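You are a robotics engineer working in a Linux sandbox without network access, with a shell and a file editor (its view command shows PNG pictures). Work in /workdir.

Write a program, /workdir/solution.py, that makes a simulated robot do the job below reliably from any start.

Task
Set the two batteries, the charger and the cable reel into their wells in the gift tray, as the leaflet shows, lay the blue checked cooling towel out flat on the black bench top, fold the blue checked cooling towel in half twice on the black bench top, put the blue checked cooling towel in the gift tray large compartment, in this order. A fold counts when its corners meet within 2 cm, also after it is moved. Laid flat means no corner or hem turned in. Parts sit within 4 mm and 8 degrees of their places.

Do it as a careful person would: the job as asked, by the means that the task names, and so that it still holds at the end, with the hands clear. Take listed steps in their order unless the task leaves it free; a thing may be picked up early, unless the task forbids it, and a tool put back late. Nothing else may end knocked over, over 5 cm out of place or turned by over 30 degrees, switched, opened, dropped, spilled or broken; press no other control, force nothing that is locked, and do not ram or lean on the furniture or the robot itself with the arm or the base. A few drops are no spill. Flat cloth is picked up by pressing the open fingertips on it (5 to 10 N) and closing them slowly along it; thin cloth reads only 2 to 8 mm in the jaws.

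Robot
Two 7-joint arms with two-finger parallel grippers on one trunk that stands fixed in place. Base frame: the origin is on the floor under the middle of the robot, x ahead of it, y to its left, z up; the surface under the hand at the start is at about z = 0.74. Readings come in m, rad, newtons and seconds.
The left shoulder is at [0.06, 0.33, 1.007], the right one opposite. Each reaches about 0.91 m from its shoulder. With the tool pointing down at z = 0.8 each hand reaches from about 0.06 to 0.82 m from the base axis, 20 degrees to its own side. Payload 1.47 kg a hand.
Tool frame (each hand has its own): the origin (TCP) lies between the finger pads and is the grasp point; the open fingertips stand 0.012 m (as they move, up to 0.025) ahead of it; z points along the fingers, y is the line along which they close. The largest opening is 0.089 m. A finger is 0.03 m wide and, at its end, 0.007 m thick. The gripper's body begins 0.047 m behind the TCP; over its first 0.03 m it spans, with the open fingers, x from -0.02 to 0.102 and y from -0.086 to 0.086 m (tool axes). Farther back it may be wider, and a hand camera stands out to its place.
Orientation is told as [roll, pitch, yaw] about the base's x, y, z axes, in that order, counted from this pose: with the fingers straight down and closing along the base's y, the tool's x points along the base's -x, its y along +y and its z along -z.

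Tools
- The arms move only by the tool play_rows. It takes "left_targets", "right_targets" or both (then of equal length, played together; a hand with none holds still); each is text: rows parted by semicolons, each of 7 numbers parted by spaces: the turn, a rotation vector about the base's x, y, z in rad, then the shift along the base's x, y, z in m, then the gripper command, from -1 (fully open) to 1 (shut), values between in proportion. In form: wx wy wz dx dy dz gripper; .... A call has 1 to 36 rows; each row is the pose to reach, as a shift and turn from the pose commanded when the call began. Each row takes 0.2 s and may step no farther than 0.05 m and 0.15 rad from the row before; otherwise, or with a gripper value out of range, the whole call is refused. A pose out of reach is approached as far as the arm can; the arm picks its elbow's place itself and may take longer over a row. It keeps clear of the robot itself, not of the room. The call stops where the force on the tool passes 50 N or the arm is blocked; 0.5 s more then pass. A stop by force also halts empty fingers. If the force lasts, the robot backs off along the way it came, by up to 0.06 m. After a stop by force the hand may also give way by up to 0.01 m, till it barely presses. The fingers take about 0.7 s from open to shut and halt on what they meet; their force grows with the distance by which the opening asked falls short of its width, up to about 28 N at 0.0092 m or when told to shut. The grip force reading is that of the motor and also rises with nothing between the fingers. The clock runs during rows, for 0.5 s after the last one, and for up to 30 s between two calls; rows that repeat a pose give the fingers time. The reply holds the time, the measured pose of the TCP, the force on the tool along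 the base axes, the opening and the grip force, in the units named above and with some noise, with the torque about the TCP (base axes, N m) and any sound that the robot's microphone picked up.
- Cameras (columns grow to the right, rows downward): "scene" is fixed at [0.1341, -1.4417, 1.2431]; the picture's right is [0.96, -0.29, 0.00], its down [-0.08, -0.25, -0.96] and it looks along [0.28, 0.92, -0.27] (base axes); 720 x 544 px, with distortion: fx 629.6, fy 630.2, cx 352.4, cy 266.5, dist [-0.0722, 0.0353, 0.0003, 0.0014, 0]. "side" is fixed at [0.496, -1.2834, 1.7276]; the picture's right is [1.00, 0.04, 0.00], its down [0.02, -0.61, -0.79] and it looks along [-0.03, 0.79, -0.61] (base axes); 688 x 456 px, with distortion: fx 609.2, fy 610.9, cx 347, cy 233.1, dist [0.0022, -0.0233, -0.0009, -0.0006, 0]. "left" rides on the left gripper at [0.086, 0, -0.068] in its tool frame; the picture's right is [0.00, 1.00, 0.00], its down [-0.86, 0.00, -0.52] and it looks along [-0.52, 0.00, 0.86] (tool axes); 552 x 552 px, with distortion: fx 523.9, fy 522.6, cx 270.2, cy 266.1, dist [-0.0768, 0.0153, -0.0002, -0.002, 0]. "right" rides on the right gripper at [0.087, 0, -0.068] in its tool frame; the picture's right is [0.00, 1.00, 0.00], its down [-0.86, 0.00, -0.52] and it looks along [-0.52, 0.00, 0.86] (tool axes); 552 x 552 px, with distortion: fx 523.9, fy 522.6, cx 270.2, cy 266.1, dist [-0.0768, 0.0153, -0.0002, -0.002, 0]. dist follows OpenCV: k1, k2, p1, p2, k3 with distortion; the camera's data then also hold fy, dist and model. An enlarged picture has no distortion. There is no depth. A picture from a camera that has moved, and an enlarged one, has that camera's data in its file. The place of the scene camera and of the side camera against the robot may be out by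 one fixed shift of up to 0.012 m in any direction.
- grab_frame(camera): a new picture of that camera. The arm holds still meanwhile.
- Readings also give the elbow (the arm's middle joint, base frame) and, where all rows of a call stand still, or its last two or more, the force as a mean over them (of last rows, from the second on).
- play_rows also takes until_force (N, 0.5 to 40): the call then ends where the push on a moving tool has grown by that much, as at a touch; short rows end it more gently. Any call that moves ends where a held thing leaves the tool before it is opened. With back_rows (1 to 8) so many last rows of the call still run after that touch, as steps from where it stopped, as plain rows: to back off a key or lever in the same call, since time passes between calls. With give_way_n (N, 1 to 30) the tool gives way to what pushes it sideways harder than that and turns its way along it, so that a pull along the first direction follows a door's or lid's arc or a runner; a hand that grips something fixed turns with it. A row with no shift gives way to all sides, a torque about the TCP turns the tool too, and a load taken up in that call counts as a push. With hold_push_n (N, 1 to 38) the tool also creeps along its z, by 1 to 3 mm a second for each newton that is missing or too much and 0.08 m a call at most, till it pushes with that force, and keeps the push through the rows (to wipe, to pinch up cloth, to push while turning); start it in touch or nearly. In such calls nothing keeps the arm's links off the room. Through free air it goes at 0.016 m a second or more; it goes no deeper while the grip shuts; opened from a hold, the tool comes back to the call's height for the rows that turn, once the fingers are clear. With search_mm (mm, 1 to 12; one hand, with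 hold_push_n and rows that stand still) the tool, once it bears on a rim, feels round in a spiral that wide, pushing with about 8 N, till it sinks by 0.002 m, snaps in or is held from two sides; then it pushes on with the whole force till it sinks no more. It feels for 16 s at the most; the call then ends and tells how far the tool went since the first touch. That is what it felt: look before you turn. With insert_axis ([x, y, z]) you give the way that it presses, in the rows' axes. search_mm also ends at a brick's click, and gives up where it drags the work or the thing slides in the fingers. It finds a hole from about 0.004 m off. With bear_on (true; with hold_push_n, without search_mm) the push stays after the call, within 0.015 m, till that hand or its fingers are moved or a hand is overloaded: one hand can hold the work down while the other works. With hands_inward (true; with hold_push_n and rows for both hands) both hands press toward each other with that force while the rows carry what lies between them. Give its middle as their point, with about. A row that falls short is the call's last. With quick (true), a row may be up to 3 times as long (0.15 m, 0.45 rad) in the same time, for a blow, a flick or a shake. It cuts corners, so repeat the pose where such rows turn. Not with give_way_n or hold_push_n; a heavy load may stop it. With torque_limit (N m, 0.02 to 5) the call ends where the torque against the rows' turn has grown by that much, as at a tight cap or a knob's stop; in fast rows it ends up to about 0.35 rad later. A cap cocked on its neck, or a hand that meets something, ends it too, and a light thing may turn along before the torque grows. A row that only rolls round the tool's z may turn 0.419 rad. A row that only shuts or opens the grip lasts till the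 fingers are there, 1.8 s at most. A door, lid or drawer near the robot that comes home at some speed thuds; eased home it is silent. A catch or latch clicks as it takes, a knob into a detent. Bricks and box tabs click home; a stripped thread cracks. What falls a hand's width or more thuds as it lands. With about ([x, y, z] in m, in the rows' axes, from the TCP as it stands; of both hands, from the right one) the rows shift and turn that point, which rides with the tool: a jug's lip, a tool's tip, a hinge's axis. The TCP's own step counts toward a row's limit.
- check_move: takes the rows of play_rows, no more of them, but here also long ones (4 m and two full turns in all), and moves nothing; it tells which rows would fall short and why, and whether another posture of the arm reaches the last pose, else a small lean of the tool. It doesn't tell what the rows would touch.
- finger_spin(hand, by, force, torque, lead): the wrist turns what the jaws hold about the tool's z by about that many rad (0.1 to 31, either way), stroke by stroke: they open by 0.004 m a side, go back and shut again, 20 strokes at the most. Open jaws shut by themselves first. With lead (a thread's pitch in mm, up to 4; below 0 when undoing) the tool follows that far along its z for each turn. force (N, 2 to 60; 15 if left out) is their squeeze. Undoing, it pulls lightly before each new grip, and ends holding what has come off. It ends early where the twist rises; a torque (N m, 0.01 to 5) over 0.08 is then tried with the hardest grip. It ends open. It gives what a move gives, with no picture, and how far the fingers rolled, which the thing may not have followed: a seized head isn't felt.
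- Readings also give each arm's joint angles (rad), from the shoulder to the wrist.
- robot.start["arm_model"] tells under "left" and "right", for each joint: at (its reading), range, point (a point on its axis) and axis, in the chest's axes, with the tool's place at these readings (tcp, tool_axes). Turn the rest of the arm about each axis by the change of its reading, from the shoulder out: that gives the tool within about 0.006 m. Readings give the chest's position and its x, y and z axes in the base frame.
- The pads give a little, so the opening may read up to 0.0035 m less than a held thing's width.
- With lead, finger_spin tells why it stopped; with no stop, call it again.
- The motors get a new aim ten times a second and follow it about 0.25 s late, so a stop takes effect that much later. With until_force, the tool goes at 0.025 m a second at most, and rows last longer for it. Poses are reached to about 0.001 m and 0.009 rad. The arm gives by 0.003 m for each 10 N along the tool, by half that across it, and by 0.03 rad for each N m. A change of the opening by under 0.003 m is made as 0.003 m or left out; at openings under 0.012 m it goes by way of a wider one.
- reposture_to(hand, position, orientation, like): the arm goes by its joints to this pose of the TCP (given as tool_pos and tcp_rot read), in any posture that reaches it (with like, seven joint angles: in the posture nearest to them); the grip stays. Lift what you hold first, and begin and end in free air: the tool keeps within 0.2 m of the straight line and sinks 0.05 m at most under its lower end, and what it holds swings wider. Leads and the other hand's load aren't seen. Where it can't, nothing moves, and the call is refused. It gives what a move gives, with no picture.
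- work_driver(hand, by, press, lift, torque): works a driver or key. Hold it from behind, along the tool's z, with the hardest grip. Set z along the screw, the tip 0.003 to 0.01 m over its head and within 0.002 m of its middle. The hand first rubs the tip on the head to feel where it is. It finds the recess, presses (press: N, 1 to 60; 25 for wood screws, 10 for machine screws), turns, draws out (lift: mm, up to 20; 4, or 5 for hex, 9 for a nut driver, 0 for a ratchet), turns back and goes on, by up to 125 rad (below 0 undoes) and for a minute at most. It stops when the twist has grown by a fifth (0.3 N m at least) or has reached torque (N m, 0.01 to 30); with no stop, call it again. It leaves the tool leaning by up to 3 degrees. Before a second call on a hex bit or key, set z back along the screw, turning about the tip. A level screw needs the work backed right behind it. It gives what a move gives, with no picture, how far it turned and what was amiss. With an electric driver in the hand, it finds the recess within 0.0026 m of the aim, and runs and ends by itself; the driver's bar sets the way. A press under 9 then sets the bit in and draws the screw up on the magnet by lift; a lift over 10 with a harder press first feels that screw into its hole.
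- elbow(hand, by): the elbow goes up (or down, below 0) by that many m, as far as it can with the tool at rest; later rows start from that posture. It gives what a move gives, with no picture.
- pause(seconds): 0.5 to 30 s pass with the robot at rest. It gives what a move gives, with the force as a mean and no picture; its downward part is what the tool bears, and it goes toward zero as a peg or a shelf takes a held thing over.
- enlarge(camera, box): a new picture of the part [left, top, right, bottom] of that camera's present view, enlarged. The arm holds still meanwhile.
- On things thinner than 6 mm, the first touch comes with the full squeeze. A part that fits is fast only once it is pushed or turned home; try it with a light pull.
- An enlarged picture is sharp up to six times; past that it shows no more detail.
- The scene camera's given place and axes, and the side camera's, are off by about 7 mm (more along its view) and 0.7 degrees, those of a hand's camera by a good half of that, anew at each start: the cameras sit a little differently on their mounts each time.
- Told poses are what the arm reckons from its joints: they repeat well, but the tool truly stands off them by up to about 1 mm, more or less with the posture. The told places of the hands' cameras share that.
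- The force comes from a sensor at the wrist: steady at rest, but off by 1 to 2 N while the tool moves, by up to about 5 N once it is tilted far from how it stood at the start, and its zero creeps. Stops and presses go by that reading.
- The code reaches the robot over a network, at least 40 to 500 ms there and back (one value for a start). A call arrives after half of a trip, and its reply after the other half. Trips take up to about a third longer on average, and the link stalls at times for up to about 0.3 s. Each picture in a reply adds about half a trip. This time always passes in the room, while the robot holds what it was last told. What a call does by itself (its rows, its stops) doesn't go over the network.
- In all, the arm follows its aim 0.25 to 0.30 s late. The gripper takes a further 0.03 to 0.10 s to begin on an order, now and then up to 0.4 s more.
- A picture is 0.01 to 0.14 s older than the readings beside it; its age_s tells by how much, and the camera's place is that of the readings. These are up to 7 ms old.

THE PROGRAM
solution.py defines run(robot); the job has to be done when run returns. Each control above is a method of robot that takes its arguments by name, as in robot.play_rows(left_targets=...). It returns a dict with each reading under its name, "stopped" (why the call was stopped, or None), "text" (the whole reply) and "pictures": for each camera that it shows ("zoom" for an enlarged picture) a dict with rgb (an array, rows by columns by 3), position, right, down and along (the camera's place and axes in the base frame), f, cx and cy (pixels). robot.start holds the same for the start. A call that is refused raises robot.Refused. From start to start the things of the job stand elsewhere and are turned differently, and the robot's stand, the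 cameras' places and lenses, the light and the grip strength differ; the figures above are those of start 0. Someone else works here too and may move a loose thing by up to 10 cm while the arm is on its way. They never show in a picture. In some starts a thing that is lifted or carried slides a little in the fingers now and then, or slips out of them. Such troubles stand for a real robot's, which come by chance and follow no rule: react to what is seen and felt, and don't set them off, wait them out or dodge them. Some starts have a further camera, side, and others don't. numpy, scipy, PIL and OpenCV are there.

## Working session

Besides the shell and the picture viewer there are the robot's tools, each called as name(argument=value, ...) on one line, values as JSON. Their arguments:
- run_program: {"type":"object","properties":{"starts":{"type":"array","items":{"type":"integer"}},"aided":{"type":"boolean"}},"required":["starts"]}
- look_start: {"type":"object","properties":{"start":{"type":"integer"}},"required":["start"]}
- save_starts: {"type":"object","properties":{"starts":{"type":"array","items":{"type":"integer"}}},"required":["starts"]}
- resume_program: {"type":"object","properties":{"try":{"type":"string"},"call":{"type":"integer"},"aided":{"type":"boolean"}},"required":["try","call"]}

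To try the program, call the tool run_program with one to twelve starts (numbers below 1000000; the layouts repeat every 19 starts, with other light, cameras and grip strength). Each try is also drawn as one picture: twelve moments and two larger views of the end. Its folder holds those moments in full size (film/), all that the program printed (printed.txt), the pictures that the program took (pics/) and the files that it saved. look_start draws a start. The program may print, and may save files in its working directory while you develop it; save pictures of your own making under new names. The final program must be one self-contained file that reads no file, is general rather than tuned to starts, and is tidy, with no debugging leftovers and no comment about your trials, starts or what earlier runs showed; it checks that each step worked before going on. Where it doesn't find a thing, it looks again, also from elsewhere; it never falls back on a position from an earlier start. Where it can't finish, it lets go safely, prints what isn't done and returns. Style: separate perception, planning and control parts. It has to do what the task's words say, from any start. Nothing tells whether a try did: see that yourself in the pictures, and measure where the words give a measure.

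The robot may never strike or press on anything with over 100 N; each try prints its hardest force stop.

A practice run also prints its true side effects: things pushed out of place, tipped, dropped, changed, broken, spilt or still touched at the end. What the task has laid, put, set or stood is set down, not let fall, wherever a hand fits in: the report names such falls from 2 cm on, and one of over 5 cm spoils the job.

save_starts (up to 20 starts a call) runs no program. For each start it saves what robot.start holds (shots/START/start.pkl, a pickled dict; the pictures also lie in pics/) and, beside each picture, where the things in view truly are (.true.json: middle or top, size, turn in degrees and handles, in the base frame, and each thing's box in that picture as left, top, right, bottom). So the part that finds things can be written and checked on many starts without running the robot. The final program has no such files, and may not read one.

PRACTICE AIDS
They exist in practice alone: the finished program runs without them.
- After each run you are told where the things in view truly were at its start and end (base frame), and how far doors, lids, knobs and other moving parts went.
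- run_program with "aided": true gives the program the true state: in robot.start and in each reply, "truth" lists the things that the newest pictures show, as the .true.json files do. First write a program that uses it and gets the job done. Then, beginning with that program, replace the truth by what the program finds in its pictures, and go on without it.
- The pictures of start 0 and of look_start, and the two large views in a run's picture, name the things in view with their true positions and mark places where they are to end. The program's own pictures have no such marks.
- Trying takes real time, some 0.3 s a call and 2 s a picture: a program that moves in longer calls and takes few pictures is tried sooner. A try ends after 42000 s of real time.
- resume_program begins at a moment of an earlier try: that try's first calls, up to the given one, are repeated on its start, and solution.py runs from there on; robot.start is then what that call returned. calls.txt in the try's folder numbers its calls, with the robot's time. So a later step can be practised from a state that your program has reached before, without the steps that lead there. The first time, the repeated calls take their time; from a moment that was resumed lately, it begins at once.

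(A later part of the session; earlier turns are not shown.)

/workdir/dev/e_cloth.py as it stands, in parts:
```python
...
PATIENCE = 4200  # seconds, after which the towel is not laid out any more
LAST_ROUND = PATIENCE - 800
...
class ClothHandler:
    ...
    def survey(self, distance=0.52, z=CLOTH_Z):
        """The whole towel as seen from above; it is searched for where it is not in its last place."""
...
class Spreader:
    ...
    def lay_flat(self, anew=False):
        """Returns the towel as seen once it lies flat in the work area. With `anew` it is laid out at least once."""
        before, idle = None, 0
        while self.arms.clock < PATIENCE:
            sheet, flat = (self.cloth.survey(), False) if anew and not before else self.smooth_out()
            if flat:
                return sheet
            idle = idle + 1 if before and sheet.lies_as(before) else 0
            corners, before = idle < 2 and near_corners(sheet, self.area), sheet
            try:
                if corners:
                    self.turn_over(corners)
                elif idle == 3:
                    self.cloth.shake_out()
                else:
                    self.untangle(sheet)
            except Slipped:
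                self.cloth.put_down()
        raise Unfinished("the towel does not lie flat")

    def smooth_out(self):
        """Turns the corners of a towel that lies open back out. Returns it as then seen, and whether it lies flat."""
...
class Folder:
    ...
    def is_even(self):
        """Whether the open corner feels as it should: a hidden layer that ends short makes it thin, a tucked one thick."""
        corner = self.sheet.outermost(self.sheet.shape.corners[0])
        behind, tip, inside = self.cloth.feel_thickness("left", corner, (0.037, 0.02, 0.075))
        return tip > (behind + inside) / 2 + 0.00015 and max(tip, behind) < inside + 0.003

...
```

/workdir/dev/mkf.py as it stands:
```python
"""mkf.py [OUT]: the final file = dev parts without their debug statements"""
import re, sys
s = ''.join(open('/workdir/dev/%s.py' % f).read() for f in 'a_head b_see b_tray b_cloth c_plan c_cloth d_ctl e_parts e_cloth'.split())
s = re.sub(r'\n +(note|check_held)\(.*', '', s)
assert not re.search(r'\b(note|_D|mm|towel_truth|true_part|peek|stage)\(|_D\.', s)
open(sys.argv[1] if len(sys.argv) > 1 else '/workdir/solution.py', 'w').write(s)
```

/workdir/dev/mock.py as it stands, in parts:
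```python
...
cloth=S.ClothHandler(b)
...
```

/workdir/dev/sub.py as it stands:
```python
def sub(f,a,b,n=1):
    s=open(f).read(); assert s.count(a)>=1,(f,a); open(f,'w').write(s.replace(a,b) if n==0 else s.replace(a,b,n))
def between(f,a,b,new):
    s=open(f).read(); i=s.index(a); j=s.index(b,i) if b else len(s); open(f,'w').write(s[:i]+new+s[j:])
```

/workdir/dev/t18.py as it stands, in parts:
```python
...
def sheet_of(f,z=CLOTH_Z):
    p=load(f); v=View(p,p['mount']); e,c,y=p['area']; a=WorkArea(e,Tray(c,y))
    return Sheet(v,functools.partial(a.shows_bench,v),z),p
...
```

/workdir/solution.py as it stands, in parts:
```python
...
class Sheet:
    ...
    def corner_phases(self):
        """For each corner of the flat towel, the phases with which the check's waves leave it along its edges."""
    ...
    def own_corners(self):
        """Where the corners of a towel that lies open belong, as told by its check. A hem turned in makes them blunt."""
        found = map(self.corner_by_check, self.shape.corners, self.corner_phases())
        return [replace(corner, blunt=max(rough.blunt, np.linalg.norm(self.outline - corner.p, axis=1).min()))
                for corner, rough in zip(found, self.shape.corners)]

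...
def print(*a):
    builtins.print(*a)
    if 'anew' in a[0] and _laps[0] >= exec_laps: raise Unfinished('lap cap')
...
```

```bash
cd /workdir/dev; sed -n 290,330p e_cloth.py; cat c_cloth.py; cat x25.py
```

```text
            note("  span", span, arms.force("right")[1] - arms.force("left")[1] - slack)
            if arms.force("right")[1] - arms.force("left")[1] - slack > 1.0:
                break
            span += 0.008
        return span - 0.008, yaws

    def lay_out(self):
        """Lays the towel down from the corners in both hands. False, with both held, if they are no neighbours."""
        area, cloth = self.area, self.cloth
        span, yaws = self.draw_taut((area.near + 0.07, area.middle), {"left": math.pi / 4, "right": -math.pi / 4})
        if span > 0.39:
            return False
        line = laying_line(np.array([area.near - 0.045, area.middle]), np.array([area.far - 0.02, area.middle]), 0.275)
        cloth.carry(as_paths([side_by_side(xy, height, span, yaws) for xy, height in line]))
        cloth.release(*HANDS)
        cloth.last_seen = area.centre
        return True

    def turn_over(self, corners):
        """Takes the near corners and lays the towel out anew, face down, with these at the far side."""
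        self.cloth.take(CORNER_GRIPS, corners, {hand: leading_yaw(hand, corner) for hand, corner in corners.items()})
        if not self.lay_out():
            raise Slipped

    def lay_triangle(self):
        """Lays the towel down folded along the diagonal that the hands hold, which shows its other two corners.

        False if what they hold is too short to be the diagonal."""
        area, y = self.area, max(self.area.right + 0.29, 0.05)
        span, yaws = self.draw_taut((area.near + 0.07, y), {"left": -math.pi / 2, "right": math.pi / 2})
        line = laying_line(np.array([area.near, y]), np.array([area.near + 0.27, y]), 0.23)
        self.cloth.carry(as_paths([side_by_side(xy, max(height, 0.012), span, yaws) for xy, height in line]))
        self.cloth.last_seen = np.array([area.near + 0.17, y])
        return span > 0.34

    def untangle(self, sheet):
        """Hangs the towel from one corner, which shows another. With no corner to be seen, any tip will do."""
        cloth, area = self.cloth, self.area
        shunned, self.shunned = self.shunned, []
        corners = [c for c in sheet.corners if c.score > 1.0 and can_pinch("left", c, area.tray)]
        corner = min(corners, key=lambda c: any(np.linalg.norm(c.p - p) < 0.07 for p in shunned), default=None)


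# ---------------------------------------------------------------- planning: the towel

HANGING = math.hypot(TOWEL_LONG, TOWEL_SHORT)
FLAP_LEAD = (0.008, 0.005)  # across and along the folded towel; about half of it is lost as hand and cloth give
PACKED_BEARING = -math.atan2(*QUARTER)  # of the folded towel's diagonal toward its closed corner, in the tray


@dataclass
class WorkArea:
    """The free part of the bench, left of the tray, where the towel is laid out with its long edges across."""
    edge: float
    tray: Tray

    @property
    def right(self):
        return self.tray.centre[1] + TRAY_HALF[1]

    @property
    def near(self):
        return max(self.edge + 0.03, 0.275)

    @property
    def far(self):
        return self.near + TOWEL_SHORT

    @property
    def middle(self):
        """As far from the tray and the leaflet as the right arm's reach to the towel's corners and middle allows."""
        x, y = SHOULDER["right"]
        in_reach = min(y + aside + math.sqrt(max(0.68 ** 2 - (ahead - x) ** 2, 0.0))
                       for ahead, aside in ((self.far, TOWEL_LONG / 2), (self.near + TOWEL_SHORT / 2, 0.0)))
        return max(np.clip(in_reach, self.right + 0.24, self.right + 0.35), 0.03)

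    @property
    def centre(self):
        return np.array([self.far - TOWEL_SHORT / 2, self.middle])

    def shows_bench(self, view, points):
        """Which points on the bench are hidden by neither the tray nor the leaflet."""
        free = points[..., 0] > self.edge + 0.002
        for height in (0.0, 0.03, 0.1, 0.2):
            above = points + (view.centre - points) * height / (view.centre[2] - BENCH_Z)
            free &= ~self.tray.covers(above, 0.004) if height < 0.05 else True
            free &= ~self.tray.in_leaflet_zone(above)
        return free


def tip_pose(hand, xy, height, yaw, lean=(0.0, 0.0), opening=0.0):
    """The pose that has the fingertips at this height over a spot on the bench."""
    tips, lead = at_height(xy, BENCH_Z + height), fingertip_lead(opening)
    pose = within_reach(hand, Pose(tips + lead * UP, yaw, lean, opening))
    return pose.but(p=tips - lead * pose.axes[:, 2])


def tips_of(pose):
    """Where the fingertips are, with their height counted from the bench."""
    return pose.p + fingertip_lead(pose.opening) * pose.axes[:, 2] - BENCH_Z * UP


def jaw_yaw(hand, spot, turn=0.0):
    """The yaw that sets the jaws across the cloth's edge and leaves the wrist most play for a turn."""
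    return wrap(angle_of(spot.inward) + math.pi / 2, middle_yaw(hand, spot.p) - turn / 2, math.pi)


def leading_yaw(hand, spot):
    """The yaw that has the inner finger on the side from which the wrist can make every turn of a lay."""
    middle = middle_yaw(hand, spot.p)
    return np.clip(wrap(angle_of(spot.inward) - math.pi / 2, middle), middle - 2.8, middle + 2.8)


@dataclass
class Grip:
    """A way to pinch cloth: the inner finger holds it down while the outer one sweeps its edge up into a loop.

    `depth` is how far inside the edge the inner finger stands, `thick` how thick the cloth lies there,
    `slide` how far that finger first pushes the top layers on, `least` the thinnest catch that will hold,
    `slack` how far the hand goes inward as it lifts, and `partial` the thickest catch that still lacks a layer."""
    opening: float
    depth: float
    push: float
    thick: float
    slide: float = 0.0
    least: float = 0.0015
    slack: float = 0.003
    partial: float = 0.0

    def deeper(self):
        return replace(self, depth=self.depth + 0.006, least=0.001, partial=0.0)

    def steeper(self, by):
        return replace(self, thick=self.thick + by)

    def pose(self, hand, spot, yaw, opening, height):
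        lean = -self.thick / (max(opening, 0.018) + 0.007)
        return tip_pose(hand, spot.p + spot.inward * (self.depth - opening / 2), height, yaw, lean * spot.inward, opening)

    def start(self, hand, spot, yaw):
        return self.pose(hand, spot, yaw, self.opening, 0.005 + self.thick)

    def levelled(self, lever):
        """The grip tipped toward the finger that bears less, given how far inward of their middle the load acts."""
        return self.steeper((0.0006 + 0.1 * self.thick) * np.clip((lever - 0.007) / 0.02, -1, 1))

    def closing(self, hand, spot, yaw, height):
        return [self.pose(hand, replace(spot, p=spot.p + self.slide * min(1.0, 2 * share) * spot.inward), yaw, opening,
                          height + 0.0005 * (opening - self.opening) / self.opening)
                for share, opening in np.linspace([0.0, self.opening], [1.0, 0.01 + self.thick], 7)[1:]]


CORNER_GRIP = Grip(0.05, 0.032, 7, 0.0008)
TIP_GRIP = Grip(0.04, 0.021, 5, 0.0008, least=0.001)  # takes a tip that stands up by its faces
TWO_LAYER_GRIP = Grip(0.06, 0.044, 9, 0.002, slide=0.005, slack=0.012, partial=0.0032)  # a taut lift drags the top layer
FOUR_LAYER_GRIP = Grip(0.056, 0.034, 9, 0.004, slide=0.012, partial=0.0027)  # without the slide, the lower layers lag
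PLEAT_GRIP = Grip(0.045, 0.0225, 7, 0.0, least=0.001)  # both fingers on the cloth: it takes the top layer only
SMOOTHING_GRIP = Grip(0.014, 0.066, 3, -0.003)  # the inner finger bears, the outer one passes just over the cloth

CORNER_GRIPS = [CORNER_GRIP, CORNER_GRIP.deeper()]
FOLDING_GRIPS = [TWO_LAYER_GRIP.steeper(0.0003 * count) for count in range(4)]
TOWING_GRIPS = [FOUR_LAYER_GRIP, FOUR_LAYER_GRIP.steeper(0.0008), FOUR_LAYER_GRIP.deeper()]


def far_corner_grips(hand, corner):
    """The grips to try for the first fold.

    A left tip that stands up is taken by its faces: a crease would make it tuck under in the second fold."""
    return [TIP_GRIP, *CORNER_GRIPS] if hand == "left" and corner.blunt > 0.003 else CORNER_GRIPS


def mirrored(p, corner, target):
    """Where a point of the cloth comes to lie when the corner next to it is folded onto another."""
    return target.p + (corner.edges @ (p - corner.p))[::-1] @ target.edges


def smoothing_path(hand, corner, shift, height):
    """The poses that slide the top layer by a shift, hold it there and pass the outer finger over its corner."""
    grip, yaw = replace(SMOOTHING_GRIP, depth=max(SMOOTHING_GRIP.depth, 2 * corner.blunt + 0.028)), jaw_yaw(hand, corner)
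    stations = [(share, grip.opening) for share in np.linspace(0, 1, 6)]
    stations += [(1.0, opening) for opening in np.linspace(grip.opening, 0.086, 11)[1:]]
    return [grip.pose(hand, replace(corner, p=corner.p + share * shift), yaw, opening, height)
            for share, opening in stations]


def brushing_plan(corner):
    """For the towel folded twice, with this open corner: where the left hand holds it, and the right hand's strokes."""
    def at(depth, across):
        return corner.p + [depth, across] @ corner.edges

    across = corner.edges[1]
    hold = tip_pose("left", at(0.074, 0.16), 0.012, wrap(angle_of(-across), 1.5 * math.pi), 0.45 * across, 0.08)
    strokes = [(at(0.074, 0.085), at(0.074, -0.015)), (at(0.122, 0.09), at(0.122, -0.015)),
               (at(0.05, 0.085), at(0.0, -0.012))]
    return hold, strokes


def lower_corner(top, outer, noted, play):
    """Where the top layer's corner belongs: on the lower one, which may have slid by `play` since it was noted."""
    showing, lower = outer.edges @ (outer.p - top.p), outer.edges @ (noted.p - top.p)
    depths = np.where(showing < -0.003, np.maximum(showing, lower - play), np.maximum(lower, 0.0))
    return replace(noted, p=top.p + depths @ outer.edges)


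def bearing_point(load, pose):
    """Where, counted from between the fingertips, a load on them (force, torque about the TCP) acts."""
    moment = load[3:] - np.cross(fingertip_lead(pose.opening) * pose.axes[:, 2], load[:3])
    return left_of(moment[:2]) / max(load[2], 2.0)


def can_pinch(hand, spot, tray, grip=CORNER_GRIP):
    """Whether the hand reaches the spot upright, and its fingers find level ground there."""
    pose = grip.start(hand, spot, jaw_yaw(hand, spot))
    fingers = pose.p[:2] + np.array([[x, y] for x in np.linspace(-0.018, 0.018, 19) for y in np.linspace(-0.045, 0.045, 46)]
                                    ) @ np.array([left_of(spot.inward), spot.inward])
    return np.linalg.norm(pose.lean) < grip.thick / grip.opening + 0.025 and tray.ground_under(fingers).max() <= TRAY_FLOOR


def pleat_spot(cloth, tray):
    """A hand and a place well inside the towel's outline where it can pinch."""
    outline = np.float32(cv2.convexHull(np.float32(cloth)))
    for p in sorted(cloth[::23], key=lambda p: -cv2.pointPolygonTest(outline, tuple(p), True)):
        for hand in sorted(HANDS, key=lambda hand: np.linalg.norm(p - SHOULDER[hand])):
            spot = Corner(p, heading(tray.yaw))
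            if can_pinch(hand, spot, tray, PLEAT_GRIP):
                return hand, spot
    return None, None


def side_by_side(xy, height, span, yaws):
    return {hand: tip_pose(hand, (xy[0], xy[1] + SIDE[hand] * span / 2), height, yaws[hand]) for hand in HANDS}


def as_paths(stations):
    return {hand: [poses[hand] for poses in stations] for hand in stations[0]}


def laying_line(start, end, length):
    """Places and heights along which a hanging cloth is laid down, dragging its lower end a little."""
    way = unit(end - start)
    return [(start, length + 0.03), (end - way * length, length - 0.01), (end - way * 0.03, 0.04), (end, 0.006)]


def fold_arc(hand, start, goal, turn, lean, rise, end_height):
    """The poses that take a held edge over to its goal, too low to lift the crease."""
    stations = ((0.06, 0.3 * rise, 0.0), (0.25, 0.8 * rise, 0.3), (0.5, rise, 0.6), (0.75, 0.8 * rise, 0.9),
                (0.92, 0.35 * rise, 1.0), (1.0, end_height, 1.0))
    origin = tips_of(start)[:2]
    return [tip_pose(hand, origin + (goal - origin) * share, height, start.yaw + turn * min(1.0, share / 0.9), lean * tip)
            for share, height, tip in stations]


def trailer_track(hand, first, bearing, last, final):
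    """The places and bearings of a grip that tows a trailer between two states, steering as gently as its reach allows."""
    shares, drawbar = np.linspace(0, 1, 80), 0.14

    def track(values):
        steering = np.interp(shares, [0.0, 0.06, 0.25, 0.42, 0.6, 0.8, 1.0], [0.0, *values[1:]])
        step = values[0] / len(shares)
        bearings = bearing + np.cumsum(step * np.sin(steering) / drawbar)
        return first + step * np.cumsum(heading(bearings + steering).T, axis=0), bearings, steering

    def costs(values):
        places, bearings, steering = track(values)
        too_far = np.maximum(np.linalg.norm(places - SHOULDER[hand], axis=1) - 0.71, 0.0)
        return np.concatenate([2000 * (places[-1] - last), [200 * (bearings[-1] - final), 10 * values[0]], 100 * too_far,
                               steering ** 3 * np.where(steering > 0, 4.0, 1.0)])

    turn = np.clip(-1.5 * (bearing + 1.6), -1.0, 0.3)
    guess = [np.linalg.norm(last - first) + 0.1 * abs(bearing - final), turn, turn, turn, 0.0, 0.5, 0.5]
    values = least_squares(costs, guess, bounds=([0.0] + [-1.5] * 6, [1.5] * 7)).x
    return *track(values)[:2], values[0]


def towing_path(hand, start, bearing, tray):
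    """The poses that tow the folded towel by its closed corner into the large compartment.

    Its edges stay taut only while it is steered gently and kept low; else its layers shift or its sides curl under."""
    last, final = tray.points([0.078, -0.013, 0.0])[:2], tray.yaw + PACKED_BEARING - 0.04
    places, bearings, length = trailer_track(hand, tips_of(start)[:2], bearing, last, final)
    poses, count = [], len(places)
    for k in np.linspace(0, count - 1, 2 + round(length / 0.018)).round().astype(int)[1:]:
        run, left = length * (k + 1) / count, length * (count - 1 - k) / count
        off_tray = np.max(np.abs(tray.local(places[k])) - TRAY_HALF)
        height = min(np.interp(off_tray, [0.04, 0.11], [0.065, 0.02]), 0.03 + 0.35 * left, 0.025 + 0.7 * run)
        lean = min(4.0 * height, run / 0.3) * heading(bearings[k])
        poses.append(tip_pose(hand, places[k], height, start.yaw + bearings[k] - bearing, lean))
    return poses


def centring_path(hand, cloth, tray):
    """The poses in which both fingers, pressing on the folded towel, slide it to the middle of the large compartment."""
    middle, lie, _, _ = bounding_box(cloth)
    goal, turn = tray.points([0.0, COMPARTMENT_Y, 0.0])[:2], wrap(tray.yaw - lie, 0.0, math.pi)
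    yaw = jaw_yaw(hand, Corner(middle, heading(lie)))
    return [tip_pose(hand, middle + share * (goal - middle), 0.014, yaw + share * turn, opening=0.07)
            for share in np.linspace(0, 1, 9)]


def near_corners(sheet, area):
    """The two corners at the ends of the near long edge, by hand, if they are to be seen."""
    corners = [corner for corner in sheet.corners if corner.score > 0.6]
    if sheet.shape and sheet.area > 0.8 * TOWEL_LONG * TOWEL_SHORT:
        corners += [corner for corner in sheet.shape.corners if corner.blunt < 0.03]
    for left, right in itertools.permutations(corners, 2):
        across = angle_of(left.p - right.p)
        if (abs(left.gap_to(right) - TOWEL_LONG + 0.02) < 0.04 and math.sin(across) > 0.3
                and left.inward @ heading(across - 2.36) > 0.9 and right.inward @ heading(across - 0.79) > 0.9
                and can_pinch("left", left, area.tray) and can_pinch("right", right, area.tray)):
            return {"left": left, "right": right}
    return None


def lies_on_top(sheet, corner):
    """Whether, of a towel folded along a diagonal, the half with its near right corner is the upper one."""
    along = heading(angle_of(corner.inward) + math.pi / 4)
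    other = heading(angle_of(along) - 0.29)
    overlap = corner.p + 0.15 * along - 0.08 * left_of(along)
    strengths = [np.abs(sheet.check_waves(overlap - 0.045 * (way - left_of(way)), way, -left_of(way), 0.09)).sum()
                 for way in (along, other)]
    note("on top", strengths)
    return strengths[0] > strengths[1]
exec_laps = 1
_so2 = ClothHandler.shake_out
_lf = Spreader.lay_flat
_laps = [0]
def _lay(s, anew=False):
    _laps[0] += 1
    return _lf(s, anew)
Spreader.lay_flat = _lay
import builtins
def print(*a):
    builtins.print(*a)
    if 'anew' in a[0] and _laps[0] >= exec_laps: raise Unfinished('lap cap')
CAP = 3600
_run2 = run
def run(robot):
    _run2(robot)
    raise RuntimeError('debug build')
```

```bash
cd /workdir/dev; mkdir -p old/v101; cp a_head.py b_*.py c_*.py d_ctl.py e_*.py old/v101/; cat > p.py <<'EOF'
from sub import *
sub('c_cloth.py',"FLAP_LEAD = (0.008, 0.005)","FLAP_LEAD = (0.006, 0.007)")
sub('e_cloth.py',"return tip > (behind + inside) / 2 + 0.00015 and","return tip > (behind + inside) / 2 and")
sub('e_cloth.py','''        before, idle = None, 0
        while self.arms.clock < PATIENCE:
            sheet, flat = (self.cloth.survey(), False) if anew and not before else self.smooth_out()
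            if flat:
                return sheet
''','''        before, idle, spare_turns = None, 0, 2
        while self.arms.clock < PATIENCE:
            sheet, flat = (self.cloth.survey(), False) if anew and not before else self.smooth_out()
            if flat and not (spare_turns and self.arms.clock < LAST_ROUND - 300 and leaves_tip_standing(sheet)):
                return sheet
            spare_turns -= flat
''')
sub('c_cloth.py','''def lies_on_top(sheet, corner):''','''def leaves_tip_standing(sheet):
    """Whether the flat towel's near left corner, which the folds bring on top, is creased so that it would spring up.

    Two opposite corners of the towel, told by their check, keep a crease; the other two lie down again."""
    first, second = sheet.corner_phases()[3]
    return sheet.own_corners()[3].blunt > 0.003 and math.cos(first) * math.sin(second) > 0


def lies_on_top(sheet, corner):''')
EOF
python3 p.py; python3 mkf.py; python3 lint.py ../solution.py | grep -v -E "unused local|self.hand|SPACING"; python3 mock.py; cat u3.py; cat /tmp/d3.py 2>/dev/null | head -50
```

```text
lines 2284 longest 124
flat True
half True
quarter False
tray True
lay True
The towel is not neat on the bench: folding it anew.
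The towel is not neat in the tray: folding it anew.
The towel is not neat on the bench: folding it anew.
U the towel's corners do not meet in the tray [4]

"""u3.py RUN STARTS: the last flat picture before the last first fold, and the half fold before the last second fold"""
from u2 import *
import re
out=[]
for s in sys.argv[2:]:
    run=sys.argv[1]+'s'+s; F=pics(run); K=[kind(view(f)) for f in F]
    q=max(i for i,k in enumerate(K) if k=='Q0'); half=max(i for i in range(q) if K[i]=='F')
    flat=max(i for i in range(half) if K[i]=='F' and K[i+1]=='.' and K[i+2]=='.')
    out.append((run,num(F[flat]),num(F[half]),num(F[-1])))
for k in (1,2,3): print(' '.join('%s:%d'%(o[0],o[k]) for o in out))
import glob,re,numpy as np
def corners(l):
    m=re.findall(r'(-?\d+),(-?\d+),(-?\d+)',l or ''); return np.array(m,float) if len(m)==4 else None
for d in sorted(glob.glob('/workdir/runs/09[4-7]_start*')+glob.glob('/workdir/runs/1??_start*')):
    try: L=open(d+'/log.txt').read().split('\n')
    except: continue
    lays=0;firsts=0;lap=0;Q=[];flat=None;lift=None;half=None;feel=''
    for l in L:
        if l.startswith('== lap'): lap=int(l.split()[-1])
        if l.startswith('< lay_out') and 'True' in l: lays+=1
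        if l.startswith('first'): firsts+=1
        if l.startswith('survey'):
            if 'SPREAD' in l: Q.append(corners(l))
            else: last=l
        if l.startswith('== fold_len'): flat=last
        if l.startswith('== fold_across'): Q=[]; half=last
        if l.startswith('lifted') and not Q: lift=l.split()[1][:4]
        if l.startswith('feel'): feel=l[5:]
        if l.startswith('< fold_twice') and len(Q)>1:
            C=np.array(eval(re.findall(r'\[\[.*\]\]',flat)[0])); nl=np.argmax(C[:,1]-C[:,0]); fl=np.argmax(C[:,1]+C[:,0])
            print(d[14:].replace('_start','s'),'lap',lap,'firsts',firsts,'lays',lays,'top',nl,'blunt',re.findall(r'\((\d+ \d+ \d+ \d+)\)',flat)[0],'zNL %d zFL %d'%(C[nl,2]*1000-741,C[fl,2]*1000-741),'lift',lift,'| top z',[int(q[nl,2]) for q in Q],'inner',[int(q[fl,2]) for q in Q],l.split()[-1])
```

```bash
cd /workdir/dev; cat t44.py | head -40; cat u2.py | head -50; python3 /tmp/d3.py | tail -24
```

```text
from t18 import *
def corners(l):
    m=re.findall(r'(-?\d+),(-?\d+),(-?\d+)',l or ''); return np.array(m,float) if len(m)==4 else None
sp=lambda c:np.linalg.norm(c[:,None]-c,axis=2).max()
PH={};T=[];FE=[]
for d in sorted(glob.glob('/workdir/runs/10?_start*')+glob.glob('/workdir/runs/097_start*')):
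    adv=None
    for l in open(d+'/log.txt'):
        if l.startswith('survey'): last=l
        if l.startswith('== fold_len'):
            f=glob.glob(d+'/snap_%03d_*'%int(last.split()[1])); sh,p=sheet_of(f[0]); C=np.array(tw(p)['own_corners'])
            idx=[np.argmin(np.linalg.norm(C[:,:2]-c.p,axis=1)) for c in sh.shape.corners]
            PH.setdefault(idx[3],[]).append(sh.corner_phases()[3]); bl=sh.own_corners()[3].blunt
        if l.startswith('feel'):
            b,t,i=map(float,re.findall(r'-?[0-9.]+',l)); c=corners(last)[idx]; FE.append((round(t-(b+i)/2,2),round(t-i,1),round(max(t,b)-i,1),d[-3:],int(sp(c[:,:2])),(c[:,:2]-c[:,:2].min(0)).astype(int).tolist()))
        if l.startswith('advance'): adv=(l[8:-1],corners(last)[idx])
        if l.startswith('in tray') and adv:
            p=corners(l)[idx]; p=np.column_stack([-p[:,1],p[:,0],p[:,2]]); b=corners(last)[idx]; off=lambda c:(c[2:,:2].mean(0)-c[:2,:2].mean(0)).round().astype(int)
            T.append(p); print(d[-3:],'top',idx[3],'b%.0f'%(bl*1000),'cmd',adv[0],'before',off(adv[1]),'after',off(b),'tray',off(p),int(sp(p)))
for k,v in PH.items(): v=np.exp(1j*np.array(v)); m=v.mean(0); print(k,len(v),np.angle(m).round(2),np.abs(np.angle(v/m)).max(0).round(2))
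for dx in (-2,0,2,4):
    o=[]
    for dy in (-4,-2,0,2):
        S=np.array([sp(p+np.array([[0,0,0],[0,0,0],[dx,dy,0],[dx,dy,0]])) for p in T]); o.append('%.1f/%d'%((S**6).mean()**(1/6),(S>18).sum()))
    print(dx,o)
for r in sorted(FE)[:14]: print(r)
print([ (r[0],r[2],r[4]) for r in sorted(FE)[14:] if r[4]>14 or r[2]>2.4])
"""u2.py RUN STARTS: flap offset (across, along) on the bench and in the tray"""
from u import *
from t18 import sheet_of
mm = lambda v: (np.asarray(v) * 1000).round().astype(int)
sh,_=sheet_of(glob.glob('/workdir/runs/095_start75/snap_041_*')[0]); PH=sh.corner_phases()
def kind(v):
    c=v.on_level(v.middle,BENCH_Z)[0]; return {52:'F',40:'Q0',36:'q',38:'T',46:'s',45:'k'}.get(round(100*np.linalg.norm(v.centre-at_height(c,BENCH_Z))),'.')
def edge_ok(v): return lambda P: np.ones(P.shape[:2],bool)
if __name__=='__main__':
  for s in sys.argv[2:]:
    run=sys.argv[1]+'s'+s; F=pics(run); V=[view(f) for f in F]; K=[kind(v) for v in V]
    calls=[l.split() for l in open('/workdir/runs/%s_start%s/calls.txt'%(sys.argv[1],s))]; G=[int(c[0]) for c in calls if c[3]=='grab_frame']; T=[float(c[1]) for c in calls]
    tray=ph=None; out=''
    for i,(f,v,k) in enumerate(zip(F,V,K)):
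        if k=='k' and (t:=find_tray(v)): tray=t
        if k=='F':
            a=WorkArea(tray.centre[0]-.24,tray); S=Sheet(v,functools.partial(a.shows_bench,v))
            if S.shape and S.shape.is_like(FLAT,.016): ph=S.corner_phases()
        if k=='Q0': print(s,out) if out else 0; out='Q%d'%num(f)
        if k=='q' and K[i-1]!='T':
            S=Sheet(v,functools.partial(a.shows_bench,v),BENCH_Z+.006)
            if S.shape: top,outer=S.stack_at(S.shape.corners[0],ph[3][::-1],1,3); out+=' %s'%mm(outer.edges@(top.p-outer.p))
        if k=='T' and K[i-1]!='T': out+=' | tow %d calls %.0fs'%(G[i]-G[i-1],T[G[i]-1]-T[G[i-1]-1])+' dts '+' '.join('%.1f'%x for x in np.diff(T[G[i-1]-1:G[i]])[3:-12])
        if k=='q' and K[i-1]=='T':
            seen=blue_cloth(V[i-1],tray); corner,_=leading_corner(seen,tray.points([-0.2,0.2,0.])[:2])
            S=Sheet(v,functools.partial(a.shows_bench,v),TRAY_FLOOR+.006); top,outer=S.stack_at(corner,ph[3][::-1],1,4); out+=' | tray %s g%d'%(mm(outer.edges@(top.p-outer.p)),mm(top.gap_to(outer)))
    print(s,out)
097s99 lap 0 firsts 1 lays 1 top 2 blunt 7 4 4 0 zNL 1 zFL 9 lift 4.40 | top z [8, 10, 8, 10] inner [13, 10, 9, 8] True
097s99 lap 1 firsts 4 lays 4 top 1 blunt 6 11 7 7 zNL 0 zFL 8 lift 4.40 | top z [16, 13, 14] inner [10, 8, 8] True
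100s127 lap 0 firsts 3 lays 8 top 2 blunt 7 0 1 7 zNL 0 zFL 19 lift 4.80 | top z [28, 16, 17, 16] inner [11, 11, 11, 9] True
100s128 lap 0 firsts 2 lays 1 top 2 blunt 6 0 7 0 zNL 6 zFL 8 lift 3.60 | top z [6, 7, 10, 10] inner [21, 11, 10, 9] True
100s129 lap 0 firsts 2 lays 2 top 2 blunt 7 5 6 0 zNL 7 zFL 9 lift 5.00 | top z [27, 15, 16, 14] inner [12, 11, 11, 10] True
100s130 lap 0 firsts 2 lays 2 top 1 blunt 0 6 0 7 zNL 0 zFL 12 lift 4.90 | top z [12, 9, 11, 7] inner [15, 8, 8, 5] True
100s132 lap 0 firsts 6 lays 1 top 3 blunt 6 9 6 5 zNL 0 zFL 0 lift 3.60 | top z [27, 17, 21, 20] inner [8, 5, 6, 6] True
100s133 lap 0 firsts 1 lays 1 top 2 blunt 7 4 6 0 zNL 2 zFL 10 lift 3.60 | top z [17, 12, 15, 10] inner [25, 14, 15, 10] True
100s134 lap 0 firsts 5 lays 5 top 0 blunt 7 3 6 8 zNL 0 zFL 11 lift 5.90 | top z [23, 15, 14] inner [20, 14, 11] True
100s135 lap 0 firsts 1 lays 1 top 2 blunt 6 3 4 0 zNL 1 zFL 9 lift 3.50 | top z [19, 2, 5, 3] inner [20, 8, 5, 5] True
100s136 lap 0 firsts 1 lays 1 top 2 blunt 4 3 7 0 zNL 2 zFL 10 lift 4.30 | top z [15, 9, 8] inner [11, 7, 4] True
100s137 lap 0 firsts 5 lays 3 top 3 blunt 7 8 5 5 zNL 0 zFL 14 lift 5.20 | top z [12, 12, 12, 13, 14] inner [14, 8, 9, 8, 7] True
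100s138 lap 0 firsts 2 lays 1 top 3 blunt 3 6 0 6 zNL 7 zFL 12 lift 5.30 | top z [10, 11, 10] inner [8, 7, 6] True
101s139 lap 0 firsts 1 lays 1 top 2 blunt 9 2 2 0 zNL 3 zFL 9 lift 6.00 | top z [16, 8, 10, 9] inner [11, 9, 8, 9] True
101s140 lap 0 firsts 1 lays 1 top 2 blunt 7 3 4 1 zNL 0 zFL 10 lift 3.70 | top z [6, 6, 6, 7, 7] inner [6, 4, 4, 4, 5] True
101s141 lap 0 firsts 2 lays 1 top 0 blunt 1 0 4 2 zNL 8 zFL 10 lift 3.60 | top z [8, 0, 0, 0, 0, 3] inner [3, 3, 3, 3, 3, 3] False
101s142 lap 0 firsts 1 lays 1 top 2 blunt 5 3 2 1 zNL 4 zFL 10 lift 10.8 | top z [22, 13, 15, 13] inner [8, 7, 7, 4] True
101s144 lap 0 firsts 1 lays 1 top 2 blunt 7 1 2 0 zNL 3 zFL 10 lift 3.60 | top z [18, 12, 11, 6] inner [16, 11, 10, 6] True
101s145 lap 0 firsts 2 lays 5 top 1 blunt 5 10 4 4 zNL 0 zFL 0 lift 4.40 | top z [20, 19, 19, 18] inner [4, 3, 3, 2] True
101s146 lap 0 firsts 1 lays 2 top 3 blunt 5 5 0 6 zNL 0 zFL 3 lift 6.40 | top z [24, 20, 20, 20] inner [5, 5, 4, 2] True
101s147 lap 0 firsts 1 lays 1 top 2 blunt 3 2 8 1 zNL 0 zFL 1 lift 6.30 | top z [13, 7, 8, 6] inner [4, 3, 3, 2] True
101s148 lap 0 firsts 3 lays 1 top 3 blunt 5 6 0 0 zNL 8 zFL 7 lift 4.00 | top z [13, 7, 8, 5] inner [13, 8, 8, 6] False
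101s149 lap 0 firsts 2 lays 2 top 1 blunt 4 3 5 7 zNL 0 zFL 10 lift 6.00 | top z [15, 17, 6] inner [16, 10, 10] False
101s150 lap 0 firsts 3 lays 1 top 3 blunt 4 5 1 7 zNL 6 zFL 8 lift 11.2 | top z [18, 11, 11, 12, 12, 12] inner [15, 10, 11, 11, 11, 7] True
```

```bash
cd /workdir/dev; cat > t45.py <<'EOF'
from t18 import *
for d in sorted(glob.glob('/workdir/runs/10?_start*')):
    for l in open(d+'/log.txt'):
        if l.startswith('survey'): last=l
        if l.startswith('== fold_len'):
            f=glob.glob(d+'/snap_%03d_*'%int(last.split()[1])); sh,p=sheet_of(f[0]); print(d[-3:], leaves_tip_standing(sh), end=' | ')
EOF
head -12 t18.py; python3 t45.py; python3 mkf.py; cp ../solution.py old/sol102.py; tail -20 ../solution.py
```

```text
from env import *
import re
def sheet_of(f,z=CLOTH_Z):
    p=load(f); v=View(p,p['mount']); e,c,y=p['area']; a=WorkArea(e,Tray(c,y))
    return Sheet(v,functools.partial(a.shows_bench,v),z),p
def phases(sh):
    P=sh.shape.points; out=[]
    for a,b in zip(P,np.roll(P,-1,0)):
        u=unit(b-a); L=np.linalg.norm(b-a)
        out.append(np.mean([sh.check_waves(a+u*s,u,left_of(u),.06)[1] for s in np.arange(.03,L-.09,.03)]))
    return np.array(out)
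def find(sh,p,first,second,ph1,ph2,skip=.03):
127 False | 128 False | 129 False | 130 True | 131 False | 131 False | 132 True | 133 False | 134 False | 135 False | 136 False | 137 True | 138 True | 139 False | 140 False | 141 False | 142 False | 143 False | 144 False | 145 True | 146 True | 147 False | 148 False | 149 True | 150 True |         if bench.arms.clock > LAST_ROUND:
            raise Unfinished("the towel's corners do not meet in the tray")
        print("The towel is not neat %s: folding it anew." % ("in the tray" if towed else "on the bench"))


def set_parts(bench):
    bench.get_to_know()
    PartSetter(bench).set_all()


def run(robot):
    bench = Bench(robot)
    steps = [("the parts into their wells", set_parts), ("the towel flat, folded twice and into the tray", pack_towel)]
    try:
        while steps:
            steps[0][1](bench)
            del steps[0]
    except (Unfinished, robot.Refused) as trouble:
        print("Not done: %s (%s)" % ("; ".join(name for name, _ in steps), trouble))
    bench.withdraw()
```

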